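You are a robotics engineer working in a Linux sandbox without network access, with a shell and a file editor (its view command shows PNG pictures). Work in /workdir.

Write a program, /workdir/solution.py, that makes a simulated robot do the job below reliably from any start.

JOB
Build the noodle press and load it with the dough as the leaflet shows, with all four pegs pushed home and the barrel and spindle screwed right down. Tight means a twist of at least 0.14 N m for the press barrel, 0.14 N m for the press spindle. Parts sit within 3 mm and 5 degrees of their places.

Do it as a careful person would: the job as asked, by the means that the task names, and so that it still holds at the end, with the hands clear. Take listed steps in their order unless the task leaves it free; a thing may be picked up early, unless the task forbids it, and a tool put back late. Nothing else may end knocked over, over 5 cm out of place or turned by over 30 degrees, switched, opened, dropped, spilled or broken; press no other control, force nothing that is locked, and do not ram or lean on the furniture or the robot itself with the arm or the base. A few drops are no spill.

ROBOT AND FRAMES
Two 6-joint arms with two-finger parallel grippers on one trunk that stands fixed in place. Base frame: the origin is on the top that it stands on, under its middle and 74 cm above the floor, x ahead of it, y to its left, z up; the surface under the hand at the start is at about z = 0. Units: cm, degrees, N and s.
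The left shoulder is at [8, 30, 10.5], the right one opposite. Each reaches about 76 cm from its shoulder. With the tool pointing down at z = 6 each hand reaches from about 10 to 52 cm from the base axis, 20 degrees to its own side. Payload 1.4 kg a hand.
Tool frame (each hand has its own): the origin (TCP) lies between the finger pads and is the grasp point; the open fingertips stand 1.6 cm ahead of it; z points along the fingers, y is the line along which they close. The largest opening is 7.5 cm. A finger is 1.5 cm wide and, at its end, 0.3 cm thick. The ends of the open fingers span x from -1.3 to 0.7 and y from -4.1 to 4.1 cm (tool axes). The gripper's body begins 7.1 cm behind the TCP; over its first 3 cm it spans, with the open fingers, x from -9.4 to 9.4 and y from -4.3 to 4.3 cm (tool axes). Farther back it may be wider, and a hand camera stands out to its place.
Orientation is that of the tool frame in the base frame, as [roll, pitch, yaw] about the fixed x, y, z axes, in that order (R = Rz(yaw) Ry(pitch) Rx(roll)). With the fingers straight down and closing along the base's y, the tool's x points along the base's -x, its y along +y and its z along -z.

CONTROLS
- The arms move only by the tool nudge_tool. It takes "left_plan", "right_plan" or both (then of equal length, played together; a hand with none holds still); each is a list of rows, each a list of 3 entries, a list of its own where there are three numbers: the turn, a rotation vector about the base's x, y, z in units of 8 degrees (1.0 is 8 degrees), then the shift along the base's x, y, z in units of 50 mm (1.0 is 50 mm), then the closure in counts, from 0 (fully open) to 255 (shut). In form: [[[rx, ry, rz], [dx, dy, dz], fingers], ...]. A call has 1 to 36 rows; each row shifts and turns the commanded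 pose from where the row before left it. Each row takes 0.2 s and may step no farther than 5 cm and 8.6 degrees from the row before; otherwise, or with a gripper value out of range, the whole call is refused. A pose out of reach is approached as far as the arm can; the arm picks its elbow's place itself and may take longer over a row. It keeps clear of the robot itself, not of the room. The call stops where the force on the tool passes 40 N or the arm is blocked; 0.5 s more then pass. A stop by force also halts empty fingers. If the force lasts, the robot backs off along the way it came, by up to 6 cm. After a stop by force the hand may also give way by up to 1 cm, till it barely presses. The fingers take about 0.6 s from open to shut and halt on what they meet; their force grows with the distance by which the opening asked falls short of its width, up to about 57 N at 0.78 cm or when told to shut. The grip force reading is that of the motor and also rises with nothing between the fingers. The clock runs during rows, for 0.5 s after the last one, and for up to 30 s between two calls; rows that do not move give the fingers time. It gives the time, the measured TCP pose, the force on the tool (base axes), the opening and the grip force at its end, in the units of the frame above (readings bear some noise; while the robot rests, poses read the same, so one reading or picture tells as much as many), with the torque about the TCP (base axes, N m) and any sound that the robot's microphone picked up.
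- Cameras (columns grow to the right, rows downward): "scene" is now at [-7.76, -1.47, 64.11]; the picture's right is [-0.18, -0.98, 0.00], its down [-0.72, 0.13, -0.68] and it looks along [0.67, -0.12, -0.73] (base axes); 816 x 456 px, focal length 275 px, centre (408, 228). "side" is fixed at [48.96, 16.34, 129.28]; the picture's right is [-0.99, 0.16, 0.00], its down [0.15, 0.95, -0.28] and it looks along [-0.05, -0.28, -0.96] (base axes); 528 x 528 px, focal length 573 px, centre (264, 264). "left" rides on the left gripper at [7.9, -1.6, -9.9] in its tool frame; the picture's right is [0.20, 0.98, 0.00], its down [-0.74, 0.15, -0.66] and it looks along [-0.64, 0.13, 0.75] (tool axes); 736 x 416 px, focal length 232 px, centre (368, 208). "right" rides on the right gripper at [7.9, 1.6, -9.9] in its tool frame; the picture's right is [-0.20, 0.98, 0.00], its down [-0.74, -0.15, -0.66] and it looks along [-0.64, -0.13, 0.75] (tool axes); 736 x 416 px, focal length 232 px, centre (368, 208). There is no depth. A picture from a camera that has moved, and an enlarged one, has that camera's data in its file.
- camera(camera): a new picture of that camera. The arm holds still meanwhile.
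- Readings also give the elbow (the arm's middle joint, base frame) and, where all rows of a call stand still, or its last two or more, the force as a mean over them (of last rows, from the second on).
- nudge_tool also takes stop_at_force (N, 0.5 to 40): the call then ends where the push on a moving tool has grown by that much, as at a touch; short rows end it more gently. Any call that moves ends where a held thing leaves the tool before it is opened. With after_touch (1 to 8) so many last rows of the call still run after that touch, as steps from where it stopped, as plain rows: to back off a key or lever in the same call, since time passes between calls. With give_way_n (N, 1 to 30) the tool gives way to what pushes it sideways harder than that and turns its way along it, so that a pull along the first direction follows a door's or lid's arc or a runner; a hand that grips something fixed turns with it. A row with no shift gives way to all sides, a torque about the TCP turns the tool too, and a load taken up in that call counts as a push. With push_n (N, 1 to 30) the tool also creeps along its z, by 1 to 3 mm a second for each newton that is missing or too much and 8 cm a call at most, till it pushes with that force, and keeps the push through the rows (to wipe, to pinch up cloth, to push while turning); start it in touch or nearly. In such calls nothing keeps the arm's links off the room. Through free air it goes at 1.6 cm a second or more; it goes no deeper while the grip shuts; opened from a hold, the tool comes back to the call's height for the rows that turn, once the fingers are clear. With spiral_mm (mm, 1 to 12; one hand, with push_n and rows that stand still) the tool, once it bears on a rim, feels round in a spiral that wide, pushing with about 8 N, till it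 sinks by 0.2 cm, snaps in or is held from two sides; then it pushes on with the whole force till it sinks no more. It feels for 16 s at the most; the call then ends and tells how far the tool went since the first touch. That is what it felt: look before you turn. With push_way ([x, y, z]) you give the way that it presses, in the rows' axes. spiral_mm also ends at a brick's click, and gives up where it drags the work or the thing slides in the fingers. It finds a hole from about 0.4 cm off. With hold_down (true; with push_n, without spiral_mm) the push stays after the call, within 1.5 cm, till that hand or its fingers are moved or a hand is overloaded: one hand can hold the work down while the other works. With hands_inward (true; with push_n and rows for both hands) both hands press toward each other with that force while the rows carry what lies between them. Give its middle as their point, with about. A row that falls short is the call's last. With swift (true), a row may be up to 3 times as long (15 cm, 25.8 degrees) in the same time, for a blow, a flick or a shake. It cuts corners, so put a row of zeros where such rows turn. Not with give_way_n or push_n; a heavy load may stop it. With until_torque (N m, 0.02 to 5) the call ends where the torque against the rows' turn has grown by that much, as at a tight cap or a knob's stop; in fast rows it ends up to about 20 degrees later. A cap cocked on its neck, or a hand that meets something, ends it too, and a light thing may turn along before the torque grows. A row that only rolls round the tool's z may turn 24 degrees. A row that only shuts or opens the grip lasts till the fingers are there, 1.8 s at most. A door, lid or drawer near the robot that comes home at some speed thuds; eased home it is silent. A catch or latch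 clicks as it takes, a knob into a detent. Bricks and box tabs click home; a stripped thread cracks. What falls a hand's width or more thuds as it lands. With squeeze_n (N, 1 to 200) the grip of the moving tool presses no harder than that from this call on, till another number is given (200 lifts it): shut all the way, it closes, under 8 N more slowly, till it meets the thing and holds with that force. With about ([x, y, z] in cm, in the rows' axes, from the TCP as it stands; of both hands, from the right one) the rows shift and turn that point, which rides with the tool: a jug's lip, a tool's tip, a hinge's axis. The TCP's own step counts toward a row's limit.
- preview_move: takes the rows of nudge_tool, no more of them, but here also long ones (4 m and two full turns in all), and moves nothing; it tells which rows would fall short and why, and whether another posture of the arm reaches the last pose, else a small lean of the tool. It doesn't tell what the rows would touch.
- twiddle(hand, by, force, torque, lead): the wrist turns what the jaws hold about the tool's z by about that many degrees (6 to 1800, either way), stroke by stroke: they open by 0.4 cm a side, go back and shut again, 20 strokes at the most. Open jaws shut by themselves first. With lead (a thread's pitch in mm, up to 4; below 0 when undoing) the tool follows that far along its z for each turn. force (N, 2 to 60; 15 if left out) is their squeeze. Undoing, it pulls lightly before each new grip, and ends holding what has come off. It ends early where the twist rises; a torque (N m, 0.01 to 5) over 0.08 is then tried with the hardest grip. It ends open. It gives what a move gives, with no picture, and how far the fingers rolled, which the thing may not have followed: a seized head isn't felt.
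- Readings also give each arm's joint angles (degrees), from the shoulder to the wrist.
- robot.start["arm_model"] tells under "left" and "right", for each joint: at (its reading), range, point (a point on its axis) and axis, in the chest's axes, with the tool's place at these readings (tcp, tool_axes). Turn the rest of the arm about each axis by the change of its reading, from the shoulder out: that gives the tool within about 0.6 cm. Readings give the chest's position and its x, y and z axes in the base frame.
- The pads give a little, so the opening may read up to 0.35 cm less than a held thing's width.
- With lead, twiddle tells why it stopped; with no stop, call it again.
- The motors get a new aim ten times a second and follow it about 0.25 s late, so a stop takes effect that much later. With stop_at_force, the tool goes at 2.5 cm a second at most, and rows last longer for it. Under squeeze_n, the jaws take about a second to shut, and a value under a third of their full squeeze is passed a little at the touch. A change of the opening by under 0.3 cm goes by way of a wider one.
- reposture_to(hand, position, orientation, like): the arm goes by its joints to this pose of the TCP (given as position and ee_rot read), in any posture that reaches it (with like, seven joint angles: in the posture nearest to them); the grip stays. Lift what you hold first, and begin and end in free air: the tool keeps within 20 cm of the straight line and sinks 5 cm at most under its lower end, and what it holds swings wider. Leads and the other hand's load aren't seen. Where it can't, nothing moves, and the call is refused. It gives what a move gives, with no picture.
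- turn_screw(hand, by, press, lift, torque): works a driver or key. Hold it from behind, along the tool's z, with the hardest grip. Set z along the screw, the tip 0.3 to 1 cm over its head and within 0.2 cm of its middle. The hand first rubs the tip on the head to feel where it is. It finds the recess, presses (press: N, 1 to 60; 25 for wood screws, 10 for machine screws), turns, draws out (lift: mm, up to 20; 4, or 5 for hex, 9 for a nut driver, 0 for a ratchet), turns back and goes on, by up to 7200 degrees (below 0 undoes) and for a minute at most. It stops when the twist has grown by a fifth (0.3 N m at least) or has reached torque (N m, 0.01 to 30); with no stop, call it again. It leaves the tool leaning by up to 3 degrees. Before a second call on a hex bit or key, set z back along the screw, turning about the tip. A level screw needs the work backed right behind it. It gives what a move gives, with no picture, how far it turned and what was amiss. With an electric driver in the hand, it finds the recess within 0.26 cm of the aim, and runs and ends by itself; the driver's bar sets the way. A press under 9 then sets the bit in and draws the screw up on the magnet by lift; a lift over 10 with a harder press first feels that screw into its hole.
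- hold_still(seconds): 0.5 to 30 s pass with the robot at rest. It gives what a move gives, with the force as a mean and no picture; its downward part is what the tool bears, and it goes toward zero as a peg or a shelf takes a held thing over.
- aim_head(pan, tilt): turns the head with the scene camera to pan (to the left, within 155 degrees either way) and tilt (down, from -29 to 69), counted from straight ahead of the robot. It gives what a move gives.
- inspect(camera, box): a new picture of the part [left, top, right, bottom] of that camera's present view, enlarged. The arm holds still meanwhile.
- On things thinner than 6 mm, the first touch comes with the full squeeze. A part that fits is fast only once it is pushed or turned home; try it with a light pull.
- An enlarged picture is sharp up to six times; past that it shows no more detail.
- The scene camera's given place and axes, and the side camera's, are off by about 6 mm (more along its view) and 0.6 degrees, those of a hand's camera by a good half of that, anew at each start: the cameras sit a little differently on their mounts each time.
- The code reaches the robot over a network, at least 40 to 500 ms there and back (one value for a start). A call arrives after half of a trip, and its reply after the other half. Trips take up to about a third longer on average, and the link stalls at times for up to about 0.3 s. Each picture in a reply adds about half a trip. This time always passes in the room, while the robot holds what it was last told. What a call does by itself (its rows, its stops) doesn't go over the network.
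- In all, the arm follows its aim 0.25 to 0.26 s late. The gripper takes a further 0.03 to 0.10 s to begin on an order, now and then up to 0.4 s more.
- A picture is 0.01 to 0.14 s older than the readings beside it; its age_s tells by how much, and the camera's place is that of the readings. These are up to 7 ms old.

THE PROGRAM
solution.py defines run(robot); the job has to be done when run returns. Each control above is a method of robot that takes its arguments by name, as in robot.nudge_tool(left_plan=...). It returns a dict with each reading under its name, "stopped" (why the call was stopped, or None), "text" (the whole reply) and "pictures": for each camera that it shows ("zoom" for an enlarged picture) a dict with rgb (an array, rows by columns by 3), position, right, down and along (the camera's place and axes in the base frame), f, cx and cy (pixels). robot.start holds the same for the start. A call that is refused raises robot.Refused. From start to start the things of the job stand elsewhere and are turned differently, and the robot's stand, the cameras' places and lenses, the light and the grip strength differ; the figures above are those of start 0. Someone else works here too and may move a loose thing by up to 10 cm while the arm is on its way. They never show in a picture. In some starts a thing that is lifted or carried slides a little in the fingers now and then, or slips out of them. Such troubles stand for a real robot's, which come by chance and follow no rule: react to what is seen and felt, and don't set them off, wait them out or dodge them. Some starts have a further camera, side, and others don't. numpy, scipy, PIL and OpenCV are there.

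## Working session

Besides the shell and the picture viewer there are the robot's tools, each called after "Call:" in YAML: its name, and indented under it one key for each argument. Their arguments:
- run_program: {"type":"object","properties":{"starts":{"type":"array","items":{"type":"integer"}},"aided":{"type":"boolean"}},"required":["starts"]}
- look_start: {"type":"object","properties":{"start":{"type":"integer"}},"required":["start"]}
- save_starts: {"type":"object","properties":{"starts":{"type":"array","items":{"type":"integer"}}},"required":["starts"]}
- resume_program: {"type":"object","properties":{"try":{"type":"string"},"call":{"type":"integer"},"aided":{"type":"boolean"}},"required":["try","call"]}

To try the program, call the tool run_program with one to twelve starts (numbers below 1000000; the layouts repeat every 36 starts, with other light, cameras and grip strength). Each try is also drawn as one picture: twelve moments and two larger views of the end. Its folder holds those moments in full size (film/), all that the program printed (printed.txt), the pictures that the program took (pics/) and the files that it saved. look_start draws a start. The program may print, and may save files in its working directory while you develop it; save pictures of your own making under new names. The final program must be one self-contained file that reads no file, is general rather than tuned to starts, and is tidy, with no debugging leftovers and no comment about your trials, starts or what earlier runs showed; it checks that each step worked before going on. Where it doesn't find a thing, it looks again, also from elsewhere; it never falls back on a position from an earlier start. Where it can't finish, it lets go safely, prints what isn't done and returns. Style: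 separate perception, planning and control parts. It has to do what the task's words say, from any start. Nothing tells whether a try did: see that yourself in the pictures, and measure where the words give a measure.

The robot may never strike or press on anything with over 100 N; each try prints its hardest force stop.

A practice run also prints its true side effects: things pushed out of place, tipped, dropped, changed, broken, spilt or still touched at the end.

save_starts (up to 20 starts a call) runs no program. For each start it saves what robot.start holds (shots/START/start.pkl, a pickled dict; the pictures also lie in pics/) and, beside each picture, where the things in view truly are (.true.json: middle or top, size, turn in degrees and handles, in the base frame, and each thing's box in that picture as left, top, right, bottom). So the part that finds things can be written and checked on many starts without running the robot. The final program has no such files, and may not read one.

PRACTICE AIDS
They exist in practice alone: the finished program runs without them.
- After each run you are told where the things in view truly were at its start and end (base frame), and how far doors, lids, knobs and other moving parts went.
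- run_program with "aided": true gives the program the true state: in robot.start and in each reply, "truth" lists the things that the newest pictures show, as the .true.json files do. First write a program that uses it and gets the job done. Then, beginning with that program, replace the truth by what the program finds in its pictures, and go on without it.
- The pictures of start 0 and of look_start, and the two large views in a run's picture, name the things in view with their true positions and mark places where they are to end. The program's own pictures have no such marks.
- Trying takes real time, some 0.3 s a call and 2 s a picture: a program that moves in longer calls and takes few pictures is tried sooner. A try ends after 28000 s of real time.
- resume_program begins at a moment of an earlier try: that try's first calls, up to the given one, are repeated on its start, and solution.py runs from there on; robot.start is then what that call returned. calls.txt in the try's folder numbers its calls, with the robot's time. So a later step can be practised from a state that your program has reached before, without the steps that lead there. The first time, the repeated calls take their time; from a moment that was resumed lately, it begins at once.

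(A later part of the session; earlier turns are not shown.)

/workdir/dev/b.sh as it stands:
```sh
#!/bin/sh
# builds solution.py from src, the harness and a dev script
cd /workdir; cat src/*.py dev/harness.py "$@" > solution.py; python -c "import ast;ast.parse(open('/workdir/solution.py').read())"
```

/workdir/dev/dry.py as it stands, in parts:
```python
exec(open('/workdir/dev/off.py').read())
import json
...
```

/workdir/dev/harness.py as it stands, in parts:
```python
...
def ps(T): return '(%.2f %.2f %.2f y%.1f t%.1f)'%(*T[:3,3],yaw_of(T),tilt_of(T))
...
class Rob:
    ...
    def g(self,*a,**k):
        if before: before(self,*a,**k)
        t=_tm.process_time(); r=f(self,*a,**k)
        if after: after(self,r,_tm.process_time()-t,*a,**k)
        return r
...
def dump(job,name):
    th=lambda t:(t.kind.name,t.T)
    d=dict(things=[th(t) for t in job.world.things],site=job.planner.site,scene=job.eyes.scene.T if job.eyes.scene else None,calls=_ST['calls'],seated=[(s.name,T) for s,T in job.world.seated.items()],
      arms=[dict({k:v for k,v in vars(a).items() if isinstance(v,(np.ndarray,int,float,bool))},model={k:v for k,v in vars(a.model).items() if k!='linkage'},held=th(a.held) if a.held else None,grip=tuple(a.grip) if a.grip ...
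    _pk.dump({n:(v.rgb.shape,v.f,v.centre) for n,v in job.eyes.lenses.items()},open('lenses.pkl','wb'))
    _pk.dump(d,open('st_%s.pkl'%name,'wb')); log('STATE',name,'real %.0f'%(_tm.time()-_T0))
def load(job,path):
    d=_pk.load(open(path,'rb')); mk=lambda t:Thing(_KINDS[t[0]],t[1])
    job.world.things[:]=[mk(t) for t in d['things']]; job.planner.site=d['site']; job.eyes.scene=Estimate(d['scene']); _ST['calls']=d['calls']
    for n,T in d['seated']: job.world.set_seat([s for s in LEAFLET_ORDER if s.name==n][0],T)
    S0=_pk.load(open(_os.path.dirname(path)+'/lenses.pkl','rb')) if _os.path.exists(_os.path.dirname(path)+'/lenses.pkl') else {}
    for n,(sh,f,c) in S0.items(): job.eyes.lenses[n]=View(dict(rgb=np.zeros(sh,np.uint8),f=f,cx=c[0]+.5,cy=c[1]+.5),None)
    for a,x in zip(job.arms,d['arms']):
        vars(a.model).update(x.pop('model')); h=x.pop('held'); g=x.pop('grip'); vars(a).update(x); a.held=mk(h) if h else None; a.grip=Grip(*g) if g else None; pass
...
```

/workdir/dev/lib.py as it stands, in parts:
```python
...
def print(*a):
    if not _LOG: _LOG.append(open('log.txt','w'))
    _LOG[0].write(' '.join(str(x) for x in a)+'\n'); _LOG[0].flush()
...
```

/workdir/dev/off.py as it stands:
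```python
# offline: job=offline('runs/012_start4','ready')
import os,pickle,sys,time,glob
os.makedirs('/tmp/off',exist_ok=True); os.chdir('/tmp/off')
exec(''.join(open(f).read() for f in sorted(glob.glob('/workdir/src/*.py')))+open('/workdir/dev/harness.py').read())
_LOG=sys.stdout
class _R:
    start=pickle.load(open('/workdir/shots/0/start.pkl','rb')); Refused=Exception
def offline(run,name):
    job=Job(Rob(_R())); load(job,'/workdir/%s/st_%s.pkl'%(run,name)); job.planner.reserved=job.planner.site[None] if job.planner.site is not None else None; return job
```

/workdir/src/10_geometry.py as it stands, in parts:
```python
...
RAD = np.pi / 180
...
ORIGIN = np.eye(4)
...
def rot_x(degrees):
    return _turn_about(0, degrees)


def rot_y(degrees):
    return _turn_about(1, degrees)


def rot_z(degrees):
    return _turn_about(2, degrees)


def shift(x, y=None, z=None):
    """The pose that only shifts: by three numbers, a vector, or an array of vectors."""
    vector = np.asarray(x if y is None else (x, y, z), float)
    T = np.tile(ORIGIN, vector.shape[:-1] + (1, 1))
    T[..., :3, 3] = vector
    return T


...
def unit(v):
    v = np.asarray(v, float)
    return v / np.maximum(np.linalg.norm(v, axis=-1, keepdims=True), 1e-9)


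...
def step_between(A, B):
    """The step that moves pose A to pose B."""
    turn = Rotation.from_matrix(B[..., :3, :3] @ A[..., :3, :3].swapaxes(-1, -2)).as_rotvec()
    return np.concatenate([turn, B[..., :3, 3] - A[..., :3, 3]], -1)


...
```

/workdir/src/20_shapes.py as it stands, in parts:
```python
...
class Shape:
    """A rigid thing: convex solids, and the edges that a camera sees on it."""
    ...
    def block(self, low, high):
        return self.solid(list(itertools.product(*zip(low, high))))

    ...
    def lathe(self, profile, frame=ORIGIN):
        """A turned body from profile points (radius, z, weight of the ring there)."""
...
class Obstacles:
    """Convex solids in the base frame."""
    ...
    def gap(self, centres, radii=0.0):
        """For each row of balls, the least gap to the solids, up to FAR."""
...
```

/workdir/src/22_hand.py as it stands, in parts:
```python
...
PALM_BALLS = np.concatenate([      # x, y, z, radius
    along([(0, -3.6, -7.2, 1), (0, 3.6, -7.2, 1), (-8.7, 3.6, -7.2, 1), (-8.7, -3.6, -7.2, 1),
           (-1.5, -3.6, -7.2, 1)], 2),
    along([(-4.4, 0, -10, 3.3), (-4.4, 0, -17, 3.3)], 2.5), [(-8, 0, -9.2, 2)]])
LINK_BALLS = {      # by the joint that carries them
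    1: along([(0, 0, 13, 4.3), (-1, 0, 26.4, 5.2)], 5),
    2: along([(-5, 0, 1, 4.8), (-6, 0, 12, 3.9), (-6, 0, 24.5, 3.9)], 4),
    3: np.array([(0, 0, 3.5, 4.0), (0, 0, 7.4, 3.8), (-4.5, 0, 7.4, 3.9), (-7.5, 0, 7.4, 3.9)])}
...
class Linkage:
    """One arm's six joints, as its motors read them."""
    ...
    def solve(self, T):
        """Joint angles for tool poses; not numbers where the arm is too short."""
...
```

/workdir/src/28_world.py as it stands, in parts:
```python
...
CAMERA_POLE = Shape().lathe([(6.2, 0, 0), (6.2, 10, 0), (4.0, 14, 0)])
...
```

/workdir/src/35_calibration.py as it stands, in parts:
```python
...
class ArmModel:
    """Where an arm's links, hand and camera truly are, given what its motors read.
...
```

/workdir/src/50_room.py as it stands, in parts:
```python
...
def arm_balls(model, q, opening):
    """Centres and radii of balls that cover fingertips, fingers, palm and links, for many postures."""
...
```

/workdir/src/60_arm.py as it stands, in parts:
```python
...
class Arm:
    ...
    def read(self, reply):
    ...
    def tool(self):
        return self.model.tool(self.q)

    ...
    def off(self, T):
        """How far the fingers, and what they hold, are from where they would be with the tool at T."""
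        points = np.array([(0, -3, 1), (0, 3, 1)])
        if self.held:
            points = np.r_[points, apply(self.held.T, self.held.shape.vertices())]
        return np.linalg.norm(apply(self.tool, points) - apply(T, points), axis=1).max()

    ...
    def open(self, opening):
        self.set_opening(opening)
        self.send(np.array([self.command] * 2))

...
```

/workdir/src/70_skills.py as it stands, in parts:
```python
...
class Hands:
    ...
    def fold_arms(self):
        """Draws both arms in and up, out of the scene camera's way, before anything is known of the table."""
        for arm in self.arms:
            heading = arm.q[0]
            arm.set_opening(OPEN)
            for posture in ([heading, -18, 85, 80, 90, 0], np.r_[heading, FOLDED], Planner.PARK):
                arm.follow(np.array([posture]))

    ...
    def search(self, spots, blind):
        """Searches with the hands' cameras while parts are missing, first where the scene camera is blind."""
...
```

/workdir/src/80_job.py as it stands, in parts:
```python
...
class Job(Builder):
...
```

```bash
cd /workdir; cat dev/r2.py; ls runs; grep -h "body" runs/02[01]*/log.txt runs/01[89]*/log.txt | head -8 | cut -c1-400; python - <<'E'
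import cv2,numpy as np,json
ims=[]
for s,(x,y) in ((14,(11.5,-37.4)),(0,(14.5,-35.8)),(13,(10.1,-44.9)),(19,(4.8,-16.4))):
    for cam in ('scene','side'):
        try: d=json.load(open('shots/%d/pics/000_%s.json'%(s,cam))); im=cv2.imread('shots/%d/pics/000_%s.png'%(s,cam))
        except Exception as e: ims.append(np.zeros((400,400,3),np.uint8)); continue
        if s==14 and cam=='scene': print(d)
        p=np.array([x,y,0.5])-d['position']; z=p@d['along']; u=d['cx']+d['f']*(p@d['right'])/z; v=d['cy']+d['f']*(p@d['down'])/z
        ims.append(cv2.warpAffine(im,np.array([[4,0,200-4*u],[0,4,200-4*v]],float),(400,400),flags=cv2.INTER_CUBIC))
cv2.imwrite('pics/a.jpg',np.concatenate([np.concatenate(ims[0::2],1),np.concatenate(ims[1::2],1)]))
E
```

```text
def run(robot):
    job=Job(Rob(robot)); resume(job); L,R=job.arms
    job.park(R); job.park(L)
    rnd=np.random.default_rng(1); out=[]
    def rows(P):
        st=step_between(P[:-1],P[1:]); return [[(s[:3]/(8*RAD)).tolist(),(s[3:]/5).tolist(),0] for s in st]
    Obstacles.FAR=12
    obs=[Obstacles([(sh,ORIGIN)]) for sh in (CAMERA_POLE,ARM_FEET,arm_shape(R.model,Planner.PARK))]
    n=0
    while n<260:
        T=hand_at((rnd.uniform(-2,32),rnd.uniform(-40,45),rnd.uniform(2,8) if rnd.random()<.7 else rnd.uniform(2,30)),rnd.uniform(-180,180),rnd.uniform(0,50))
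        q=L.linkage.solve(T)
        if not L.linkage.margin(q)>4: continue
        g=min(o.gap(*b)[0] for o in obs for b in arm_balls(L.model,q[None],7.5))
        if not -1.5<g<6: continue
        q1=np.r_[q[0]*0.6,FOLDED]
        qs=np.r_[np.linspace(L.q,q1,8)[1:],np.linspace(q1,q,20)[1:]]
        gs=np.min([o.gap(*b) for o in obs for b in arm_balls(L.model,qs,7.5)],0)
        if gs[:-1].min()<gs[-1]-.2: continue
        n+=1
        try: t=robot.preview_move(left_plan=rows(np.r_[L.command[None],L.linkage.tool(qs)]))['text']
        except robot.Refused as e: t='REF '+str(e)
        out.append((qs,t))
        if n<6: log(t)
    _pk.dump(out,open('probe.pkl','wb'))
001_start0
004_start0
007_start12
007_start14
007_start18
007_start5
008_start14
009_start0
009_start1
009_start11
009_start13
009_start17
009_start19
009_start2
009_start21
009_start3
009_start4
009_start7
009_start9
010_start3
010_start4
011_start3
012_start3
012_start4
013_start4
014_start4
015_start14
015_start3
016_start14
016_start4
017_start4
018_start4
019_start4
020_start4
021_start4
022_start4
023_start4
024_start4
025_start4
#459 t909 TEXT ["left hand out of reach, approached as far as the arm can: row 1 (row 1: the arm would meet the robot's body; short by 0.4 cm and 1.0 degrees)"]
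#460 t910 TEXT ["left hand out of reach, approached as far as the arm can: row 1 (row 1: the arm would meet the robot's body; short by 0.5 cm and 0.0 degrees)"]
left hand out of reach, approached as far as the arm can: row 25 (row 25: the arm would meet the robot's body; short by 0.9 cm and 1.0 degrees)
left hand out of reach, approached as far as the arm can: row 1 (row 1: the arm would meet the robot's body; short by 1.1 cm and 2.0 degrees)
#457 t904 TEXT ["left hand out of reach, approached as far as the arm can: row 1 (row 1: the arm would meet the robot's body; short by 0.4 cm and 0.0 degrees)"]
#467 t925 TEXT ["left hand out of reach, approached as far as the arm can: row 26 (row 26: the arm would meet the robot's body; short by 0.6 cm and 0.0 degrees)"]
{'position': [-8.42, -0.61, 63.05], 'right': [-0.0812, -0.9967, 0.0], 'down': [-0.8117, 0.0661, -0.5803], 'along': [0.5784, -0.0471, -0.8144], 'f': 273.1, 'cx': 408.0, 'cy': 228.0, 'age_s': 0.029}
```

View /workdir/pics/a.jpg

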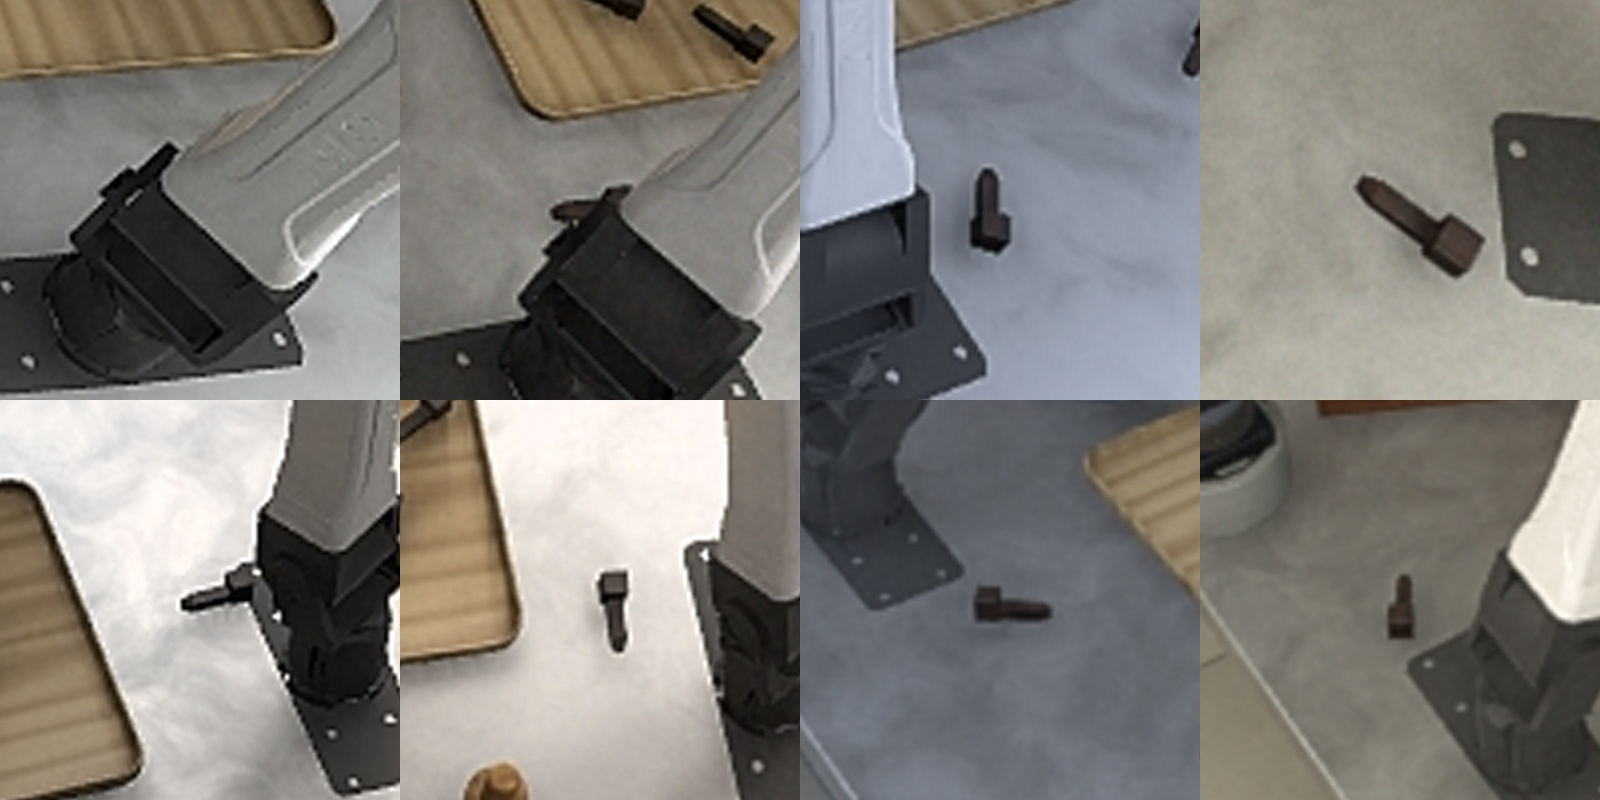

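```bash
cd /workdir; ls runs/0[12]*/probe.pkl; python - <<'E'
import pickle,glob,collections,re
o=pickle.load(open(sorted(glob.glob('/workdir/runs/*/probe.pkl'))[-1],'rb'))
c=collections.Counter(re.sub(r'[\d.]+','#',t)[:260] for q,t in o)
for k,v in c.most_common(8): print(v,k)
E
```

```text
runs/020_start4/probe.pkl
234 every row is in reach
3 left hand would fall short: row #, #, # (row #: the arm would meet the robot's body; short by # cm and # degrees; no clear posture reaches the last pose from here; it does with the tool turned by [-#, #, -#] degrees about the base axes)
3 left hand would fall short: row # (row #: the arm would meet the robot's body; short by # cm and # degrees; no clear posture reaches the last pose from here)
3 left hand would fall short: row #, # (row #: the arm would meet the robot's body; short by # cm and # degrees; no clear posture reaches the last pose from here)
3 left hand would fall short: row #, #, #, # (row #: the arm would meet the robot's body; short by # cm and # degrees; no clear posture reaches the last pose from here; it does with the tool turned by [-#, #, -#] degrees about the base axes)
3 left hand would fall short: row # (row #: the arm would meet the robot's body; short by # cm and # degrees; no clear posture reaches the last pose from here; it does with the tool turned by [#, #, #] degrees about the base axes)
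1 left hand would fall short: row #, # (row #: the arm would meet the robot's body; short by # cm and # degrees; no clear posture reaches the last pose from here; it does with the tool turned by [#, #, -#] degrees about the base axes)
1 left hand would fall short: row #, # (row #: the arm would meet the robot's body; short by # cm and # degrees; no clear posture reaches the last pose from here; it does with the tool turned by [#, -#, #] degrees about the base axes)
```

```bash
cd /workdir; export OMP_NUM_THREADS=1; cat > dev/r2.py <<'E'
def run(robot):
    job=Job(Rob(robot)); job.fold_arms(); L,R=job.arms
    rnd=np.random.default_rng(1); out=[]
    def rows(P,f):
        st=step_between(P[:-1],P[1:]); return [[(s[:3]/(8*RAD)).tolist(),(s[3:]/5).tolist(),f] for s in st]
    foot=Shape().block((2.4,-40,0),(9.6,-20,0.3)).lathe([(3.8,0,0),(3.8,12,0)],shift(6,-30,0)); ob=Obstacles([(foot,ORIGIN)]); Obstacles.FAR=12
    m=R.model; m.state[:]=0; n=0; t0=_tm.time()
    while n<700 and _tm.time()-t0<420:
        N=3000
        r=rnd.uniform(7,17,N); a=rnd.uniform(-125,125,N)*RAD; op=rnd.choice([0.,3.3,7.5],p=[.2,.65,.15])
        T=shift(np.c_[6+r*np.cos(a),-30+r*np.sin(a),np.zeros(N)])@rot_z(rnd.uniform(-180,180,N))@rot_x(rnd.uniform(-30,30,N))@rot_y(180-rnd.uniform(-30,45,N))@shift(0,0,-1.5)
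        T[:,2,3]+=0.3+op/2*abs(T[:,2,1])
        out_dir=unit(np.c_[np.cos(a),np.sin(a),rnd.uniform(0.2,1.5,N)])
        TT=shift(np.linspace(7,0,15)[None,:,None]*out_dir[:,None])@T[:,None]
        q=R.linkage.solve(TT)
        lim=np.nan_to_num(np.minimum(q-Linkage.LOW,Linkage.HIGH-q).min(-1),nan=-9).min(1)
        ok=np.flatnonzero((lim>1)&(np.nan_to_num(abs(np.diff(q,axis=1)),nan=99).max((1,2))<9))
        for k in ok[:40]:
            G=arm_balls(m,q[k],op); g=np.min([ob.gap(*b) for b in G[:3]],0)
            if not -0.5<g[-1]<3.5 or g[0]<3 or min((c[-1,:,2]-rr).min() for c,rr in G)<0.1: continue
            q1=np.r_[q[k,0,0],0,100,70,90,0]
            qs=np.r_[np.linspace(R.q,q1,7)[1:],np.linspace(q1,q[k,0],15)[1:-1],q[k]]
            n+=1
            try: t=robot.preview_move(right_plan=rows(np.r_[R.command[None],R.linkage.tool(qs)],int(255*(1-op/7.5))))['text']
            except robot.Refused as e: t='REF '+str(e)
            out.append((qs,op,t))
    _pk.dump(out,open('probe.pkl','wb')); print(n)
E
dev/b.sh dev/r2.py
```

```text
(no output)
```

Call:
run_program:
  starts: [14]

```text
start 14: the program ran to its end; ended at 246 s after 714 calls; force stops 0; side effects: none; picture: runs/026_start14/film.png
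truly, at the start (base frame, cm): press base middle [35.6, -9.9, 1.6], turned 52.0 degrees; press post middle [47.9, 30.5, 13.3], turned -94.0 degrees; press post middle [47.3, 21.5, 13.3], turned -94.0 degrees; steel bowl middle [47.7, -30.3, 2.7], turned 8.0 degrees; press bed middle [38.1, 26.6, 1.8], turned -94.0 degrees; noodle die middle [13.1, -14.1, 0.8], turned 94.0 degrees; rice dough middle [41.1, -59.5, 1.4], turned 92.0 degrees; press plunger middle [18.5, -2.9, 2.4], turned 63.0 degrees; press beam middle [19.7, 10.8, 1.0], turned 164.0 degrees; press peg middle [28.7, -37.8, 1.4], turned -90.0 degrees; press peg middle [31.2, -46.4, 1.4], turned -156.0 degrees; press peg middle [11.5, -37.4, 0.9], turned 2.0 degrees; press peg middle [35.2, -59.9, 0.9], turned 123.0 degrees; press barrel middle [35.7, -37.5, 3.6], turned -90.0 degrees; press spindle middle [46.9, -51.5, 3.9], turned -24.0 degrees; frame tray middle [36.6, 26.7, 1.4], turned -94.0 degrees
truly, at the end (base frame, cm): press base middle [35.6, -9.9, 1.6], turned 52.0 degrees; press post middle [47.9, 30.5, 13.3], turned -94.0 degrees; press post middle [47.3, 21.5, 13.3], turned -94.0 degrees; steel bowl middle [47.7, -30.3, 2.7], turned 8.0 degrees; press bed middle [38.1, 26.6, 1.8], turned -94.0 degrees; noodle die middle [13.1, -14.1, 0.8], turned 94.0 degrees; rice dough middle [41.1, -59.5, 1.4], turned 92.0 degrees; press plunger middle [18.5, -2.9, 2.4], turned 63.0 degrees; press beam middle [19.7, 10.8, 1.0], turned 164.0 degrees; press peg middle [28.7, -37.8, 1.4], turned -90.0 degrees; press peg middle [31.2, -46.4, 1.4], turned -156.0 degrees; press peg middle [11.5, -37.4, 0.9], turned 2.0 degrees; press peg middle [35.2, -59.9, 0.9], turned 123.0 degrees; press barrel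 middle [35.7, -37.5, 3.6], turned -90.0 degrees; press spindle middle [46.9, -51.5, 3.9], turned -24.0 degrees; fittings tray middle [37.2, -37.5, 1.6], turned -90.0 degrees
708
```

```bash
cd /workdir; export OMP_NUM_THREADS=1; cat > /tmp/t.py <<'E'
exec(open('/workdir/dev/off.py').read())
import collections
o=pickle.load(open('/workdir/runs/026_start14/probe.pkl','rb'))
c=collections.Counter(re.sub(r'(row #(, #)*)','row #',re.sub(r'-?[\d.]+','#',t))[:110] for q,op,t in o)
for k,v in c.most_common(8): print(v,k)
for q,op,t in o[:12]: print(len(q),op,t[:200])
E
python /tmp/t.py
```

```text
554 right hand would fall short: row # (row #: the arm would meet the robot's body; short by # cm and # degrees; n
138 every row is in reach
16 right hand would fall short: row # (row #: the arm would meet the robot's body; short by # cm and # degrees; a
34 3.3 right hand would fall short: row 6, 7, 8, 9, 10, 11, 12, 13, 14, 15, 16, 17, 18, 19, 20, 21, 22, 23, 24, 25, 26, 27, 28, 29, 30, 31, 32, 33, 34 (row 6: the arm would meet the robot's body; short by 4.
34 3.3 right hand would fall short: row 23, 24, 25, 26, 27, 28, 29, 30, 31, 32, 33, 34 (row 23: the arm would meet the robot's body; short by 0.7 cm and 0.0 degrees; no clear posture reaches the last pose fr
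34 3.3 right hand would fall short: row 6, 7, 8, 9, 10, 11, 12, 13, 14, 15, 16, 17, 18, 19, 20, 21, 22, 23, 24, 25, 26, 27, 28, 29, 30, 31, 32, 33, 34 (row 6: the arm would meet the robot's body; short by 0.
34 3.3 right hand would fall short: row 23, 24, 25, 26, 27, 28, 29, 30, 31, 32, 33, 34 (row 23: the arm would meet the robot's body; short by 0.5 cm and 0.0 degrees; no clear posture reaches the last pose fr
34 3.3 right hand would fall short: row 21, 22, 23, 24, 25, 26, 27, 28, 29, 30, 31, 32, 33, 34 (row 21: the arm would meet the robot's body; short by 0.4 cm and 0.0 degrees; no clear posture reaches the last
34 3.3 right hand would fall short: row 6, 7, 8, 9, 10, 11, 12, 13, 14, 15, 16, 17, 18, 19, 20, 21, 22, 23, 24, 25, 26, 27, 28, 29, 30, 31, 32, 33, 34 (row 6: the arm would meet the robot's body; short by 3.
34 3.3 right hand would fall short: row 29, 30, 31, 32, 33, 34 (row 29: the arm would meet the robot's body; short by 0.5 cm and 0.0 degrees; no clear posture reaches the last pose from here)
34 3.3 right hand would fall short: row 27, 28, 29, 30, 31, 32, 33, 34 (row 27: the arm would meet the robot's body; short by 0.7 cm and 0.0 degrees; no clear posture reaches the last pose from here)
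34 3.3 right hand would fall short: row 31, 32, 33, 34 (row 31: the arm would meet the robot's body; short by 0.6 cm and 0.0 degrees; no clear posture reaches the last pose from here; it does with the tool t
34 3.3 right hand would fall short: row 6, 7, 8, 9, 10, 11, 12, 13, 14, 15, 16, 17, 18, 19, 20, 21, 22, 23, 24, 25, 26, 27, 28, 29, 30, 31, 32, 33, 34 (row 6: the arm would meet the robot's body; short by 6.
34 3.3 right hand would fall short: row 5, 6, 7, 8, 9, 10, 11, 12, 13, 14, 15, 16, 17, 18, 19, 20, 21, 22, 23, 24, 25, 26, 27, 28, 29, 30, 31, 32, 33, 34 (row 5: the arm would meet the robot's body; short by
34 3.3 every row is in reach
```

```bash
cd /workdir; export OMP_NUM_THREADS=1; cat > /tmp/t.py <<'E'
exec(open('/workdir/dev/off.py').read())
import collections
o=pickle.load(open('/workdir/runs/026_start14/probe.pkl','rb'))
m=ArmModel('right'); m.state[:]=0; Obstacles.FAR=12
plate=Obstacles([(Shape().block((2.4,-40,0),(9.6,-20,0.3)),ORIGIN)]); cyl=Obstacles([(Shape().lathe([(3.8,0,0),(3.8,12,0)],shift(6,-30,0)),ORIGIN)]); pole=Obstacles([(CAMERA_POLE,ORIGIN)])
good=[];bad=[]
for qs,op,t in o:
    r=re.search(r'\(row (\d+):.*?short by ([\d.]+) cm',t)
    f=int(r[1]) if r else 35
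    good+=[(q,op) for q in qs[max(f-4,0):f-1]]
    if r: bad.append((qs[f-1],op,float(r[2]),f))
def feat(q,op):
    G=arm_balls(m,q,op); n=len(PALM_BALLS); palm=(G[2][0][:,:n],G[2][1][:n]); cam=(G[2][0][:,n:],G[2][1][n:])
    ua=len(LINK_BALLS[1]); U=(G[3][0][:,:ua],G[3][1][:ua]); wr=(G[3][0][:,-4:],G[3][1][-4:])
    F=[ob.gap(*g) for ob in (plate,cyl,pole) for g in (G[0],G[1],palm,cam,wr)]
    for c,r in (G[1],palm,cam): F.append((np.linalg.norm(c[:,:,None]-U[0][:,None],axis=-1)-np.reshape(r,(-1,1))-U[1]).min((1,2)))
    return np.array(F).T
Fg=feat(np.array([g[0] for g in good]),np.array([g[1] for g in good])); Fb=feat(np.array([g[0] for g in bad]),np.array([g[1] for g in bad]))
names=[a+'-'+b for a in ('plate','cyl','pole') for b in ('tip','fing','palm','cam','wrist')]+['ua-fing','ua-palm','ua-cam']
for k,n in enumerate(names): print('%-12s'%n,np.percentile(Fg[:,k],[0,1,5]).round(1))
lim=np.percentile(Fg,0,axis=0)
print(collections.Counter(b[3] for b in bad))
ex=(Fb-lim).min(1); print(np.percentile(ex,[5,25,50,75,90,95,99]).round(1)); print(collections.Counter(names[k] for k in (Fb-lim).argmin(1)))
for k in np.argsort(-ex)[:25]: print(bad[k][0].round(),bad[k][1:],names[(Fb-lim)[k].argmin()],ex[k].round(1),ps(m.tool(bad[k][0])))
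pickle.dump((good,bad),open('/tmp/gb.pkl','wb'))
E
python /tmp/t.py
```

```text
plate-tip    [0. 1. 2.]
plate-fing   [2. 3. 3.]
plate-palm   [4. 5. 6.]
plate-cam    [ 8.  9. 10.]
plate-wrist  [ 9. 11. 12.]
cyl-tip      [2. 4. 5.]
cyl-fing     [2. 3. 4.]
cyl-palm     [0. 3. 4.]
cyl-cam      [0. 1. 2.]
cyl-wrist    [1. 3. 4.]
pole-tip     [-1.  0.  5.]
pole-fing    [-2.  0.  2.]
pole-palm    [-2.  0.  2.]
pole-cam     [1. 3. 6.]
pole-wrist   [0. 1. 3.]
ua-fing      [ 7.6  9.3 10.8]
ua-palm      [ 6.9  9.3 10. ]
ua-cam       [1.4 2.7 4.1]
Counter({6: 74, 29: 38, 27: 35, 28: 35, 33: 34, 32: 33, 5: 32, 26: 31, 31: 30, 25: 30, 34: 28, 21: 27, 22: 27, 30: 27, 23: 25, 20: 25, 24: 24, 8: 3, 9: 3, 7: 3, 14: 1, 16: 1, 11: 1, 17: 1, 19: 1, 10: 1})
[-4.  0.  1.  2.  3.  3.  3.]
Counter({'plate-tip': 110, 'plate-fing': 95, 'pole-wrist': 91, 'cyl-fing': 73, 'cyl-cam': 65, 'plate-wrist': 29, 'pole-tip': 27, 'ua-cam': 18, 'plate-cam': 15, 'ua-palm': 13, 'pole-palm': 11, 'pole-cam': 8, 'cyl-tip': 6, 'ua-fing': 4, 'plate-palm': 3, 'cyl-palm': 1, 'pole-fing': 1})
[ 48. -37. 145.  62.  86.  67.] (np.float64(3.3), 0.5, 23) plate-tip 3.0 (11.30 -16.47 6.07 y160.9 t169.7)
[ -1. -39. 152.  58.  76.  65.] (np.float64(3.3), 0.5, 26) plate-fing 3.0 (18.25 -22.37 4.59 y116.3 t163.3)
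[ 59. -18. 138.  66.  76.  25.] (np.float64(3.3), 1.3, 20) plate-tip 3.0 (6.92 -16.90 6.08 y-145.4 t164.4)
[ 63. -24. 137.  69.  79. -71.] (np.float64(3.3), 0.8, 22) plate-wrist 3.0 (13.11 -18.44 6.13 y-47.6 t169.0)
[ 24. -37. 149.  63. 105. -75.] (np.float64(3.3), 0.4, 21) plate-wrist 3.0 (20.41 -32.76 5.75 y-82.2 t164.1)
[ -72.  -33.  142.   69.   81. -106.] (np.float64(3.3), 0.5, 21) plate-tip 3.0 (9.07 -44.49 5.91 y-145.8 t170.8)
[-28. -24. 144.  69.  91.  87.] (np.float64(0.0), 0.5, 24) plate-wrist 3.0 (18.04 -31.60 3.86 y65.1 t170.7)
[ 55. -40. 148.  61.  86. -72.] (np.float64(3.3), 0.6, 27) plate-cam 3.0 (16.11 -20.37 4.90 y-51.8 t167.6)
[-89.   2. 129.  74.  74. -59.] (np.float64(3.3), 0.3, 28) plate-tip 3.0 (7.36 -43.37 4.07 y147.2 t151.0)
[  42.  -26.  148.   62.   92. -102.] (np.float64(0.0), 0.4, 31) plate-fing 3.0 (19.51 -24.33 2.59 y-36.6 t176.1)
[-18. -30. 144.  66. 102.  78.] (np.float64(0.0), 0.4, 27) plate-cam 3.0 (18.46 -33.35 4.47 y83.7 t167.8)
[-96. -13. 136.  66.  79.  43.] (np.float64(0.0), 1.0, 20) plate-tip 3.0 (10.67 -43.33 5.56 y40.2 t165.9)
[-15. -13. 140.  71.  81. 105.] (np.float64(0.0), 0.4, 28) plate-wrist 3.0 (20.19 -26.55 3.80 y58.6 t159.0)
[ 85. -14. 138.  69.  84.  84.] (np.float64(0.0), 0.4, 25) plate-tip 3.0 (1.08 -15.58 4.77 y179.2 t166.4)
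[-76. -23. 143.  63.  75.  24.] (np.float64(3.3), 0.5, 26) plate-tip 3.0 (14.40 -39.22 4.93 y80.0 t165.2)
[-92.  -7. 132.  71.  74. -56.] (np.float64(3.3), 0.9, 27) plate-tip 3.0 (6.68 -43.24 4.95 y141.3 t157.6)
[ 57. -30. 143.  67.  94. 104.] (np.float64(3.3), 0.3, 23) plate-tip 3.0 (11.45 -15.98 5.15 y133.0 t175.6)
[ 88. -23. 137.  63.  96.  51.] (np.float64(3.3), 0.4, 20) plate-wrist 3.0 (4.79 -15.11 5.94 y-143.0 t173.5)
[ 79.  -9. 130.  75.  84. -72.] (np.float64(0.0), 0.6, 22) plate-wrist 3.0 (11.12 -16.98 5.91 y-29.6 t162.7)
[-106.  -12.  137.   61.   81.   41.] (np.float64(0.0), 0.4, 25) plate-fing 3.0 (7.38 -44.81 4.22 y33.5 t169.2)
[ 58. -33. 149.  53.  74.  55.] (np.float64(3.3), 0.5, 27) plate-fing 3.0 (6.77 -13.56 5.00 y-174.4 t160.1)
[ 23. -35. 145.  68.  89. -85.] (np.float64(0.0), 0.7, 25) plate-wrist 3.0 (19.19 -28.89 5.38 y-72.0 t177.8)
[-88. -47. 154.  52.  87.  84.] (np.float64(3.3), 0.3, 26) plate-tip 3.0 (11.75 -45.86 4.87 y8.6 t158.4)
[ 84. -23. 135.  68.  84. -59.] (np.float64(3.3), 0.8, 21) plate-wrist 3.0 (9.74 -15.92 6.71 y-37.3 t174.5)
[-97. -19. 136.  66.  88.  56.] (np.float64(3.3), 0.7, 22) plate-wrist 3.0 (8.52 -44.42 5.99 y27.4 t176.3)
```

```bash
cd /workdir; ls; wc -l src/*; ls dev; ls runs | tail -5
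```

```text
dev
old
pics
runs
shots
solution.py
src
start0
   155 src/10_geometry.py
   205 src/20_shapes.py
   132 src/22_hand.py
   230 src/25_parts.py
   101 src/28_world.py
   265 src/30_fit.py
   180 src/32_finder.py
    74 src/35_calibration.py
   221 src/40_eyes.py
   199 src/50_room.py
    75 src/52_holds.py
   303 src/54_planner.py
   174 src/60_arm.py
   169 src/70_skills.py
   265 src/80_job.py
  2748 total
armdata.pkl
b.sh
det.py
det2.py
dry.py
e1.py
e2.py
e3.py
e4.py
f1.py
f2.py
f3.py
f4.py
f5.py
f6.py
f7.py
f8.py
f9.py
harness.py
k.py
kin.py
l.sh
lib.py
m1.py
m2.py
m3.py
maps.py
mk.sh
off.py
pano.py
pfit.py
pv.py
r1.py
r2.py
r3.py
sheet.py
site.py
sub.py
t1.py
t2.py
t3.py
t4.py
t5.py
t6.py
t7.py
022_start4
023_start4
024_start4
025_start4
026_start14
```

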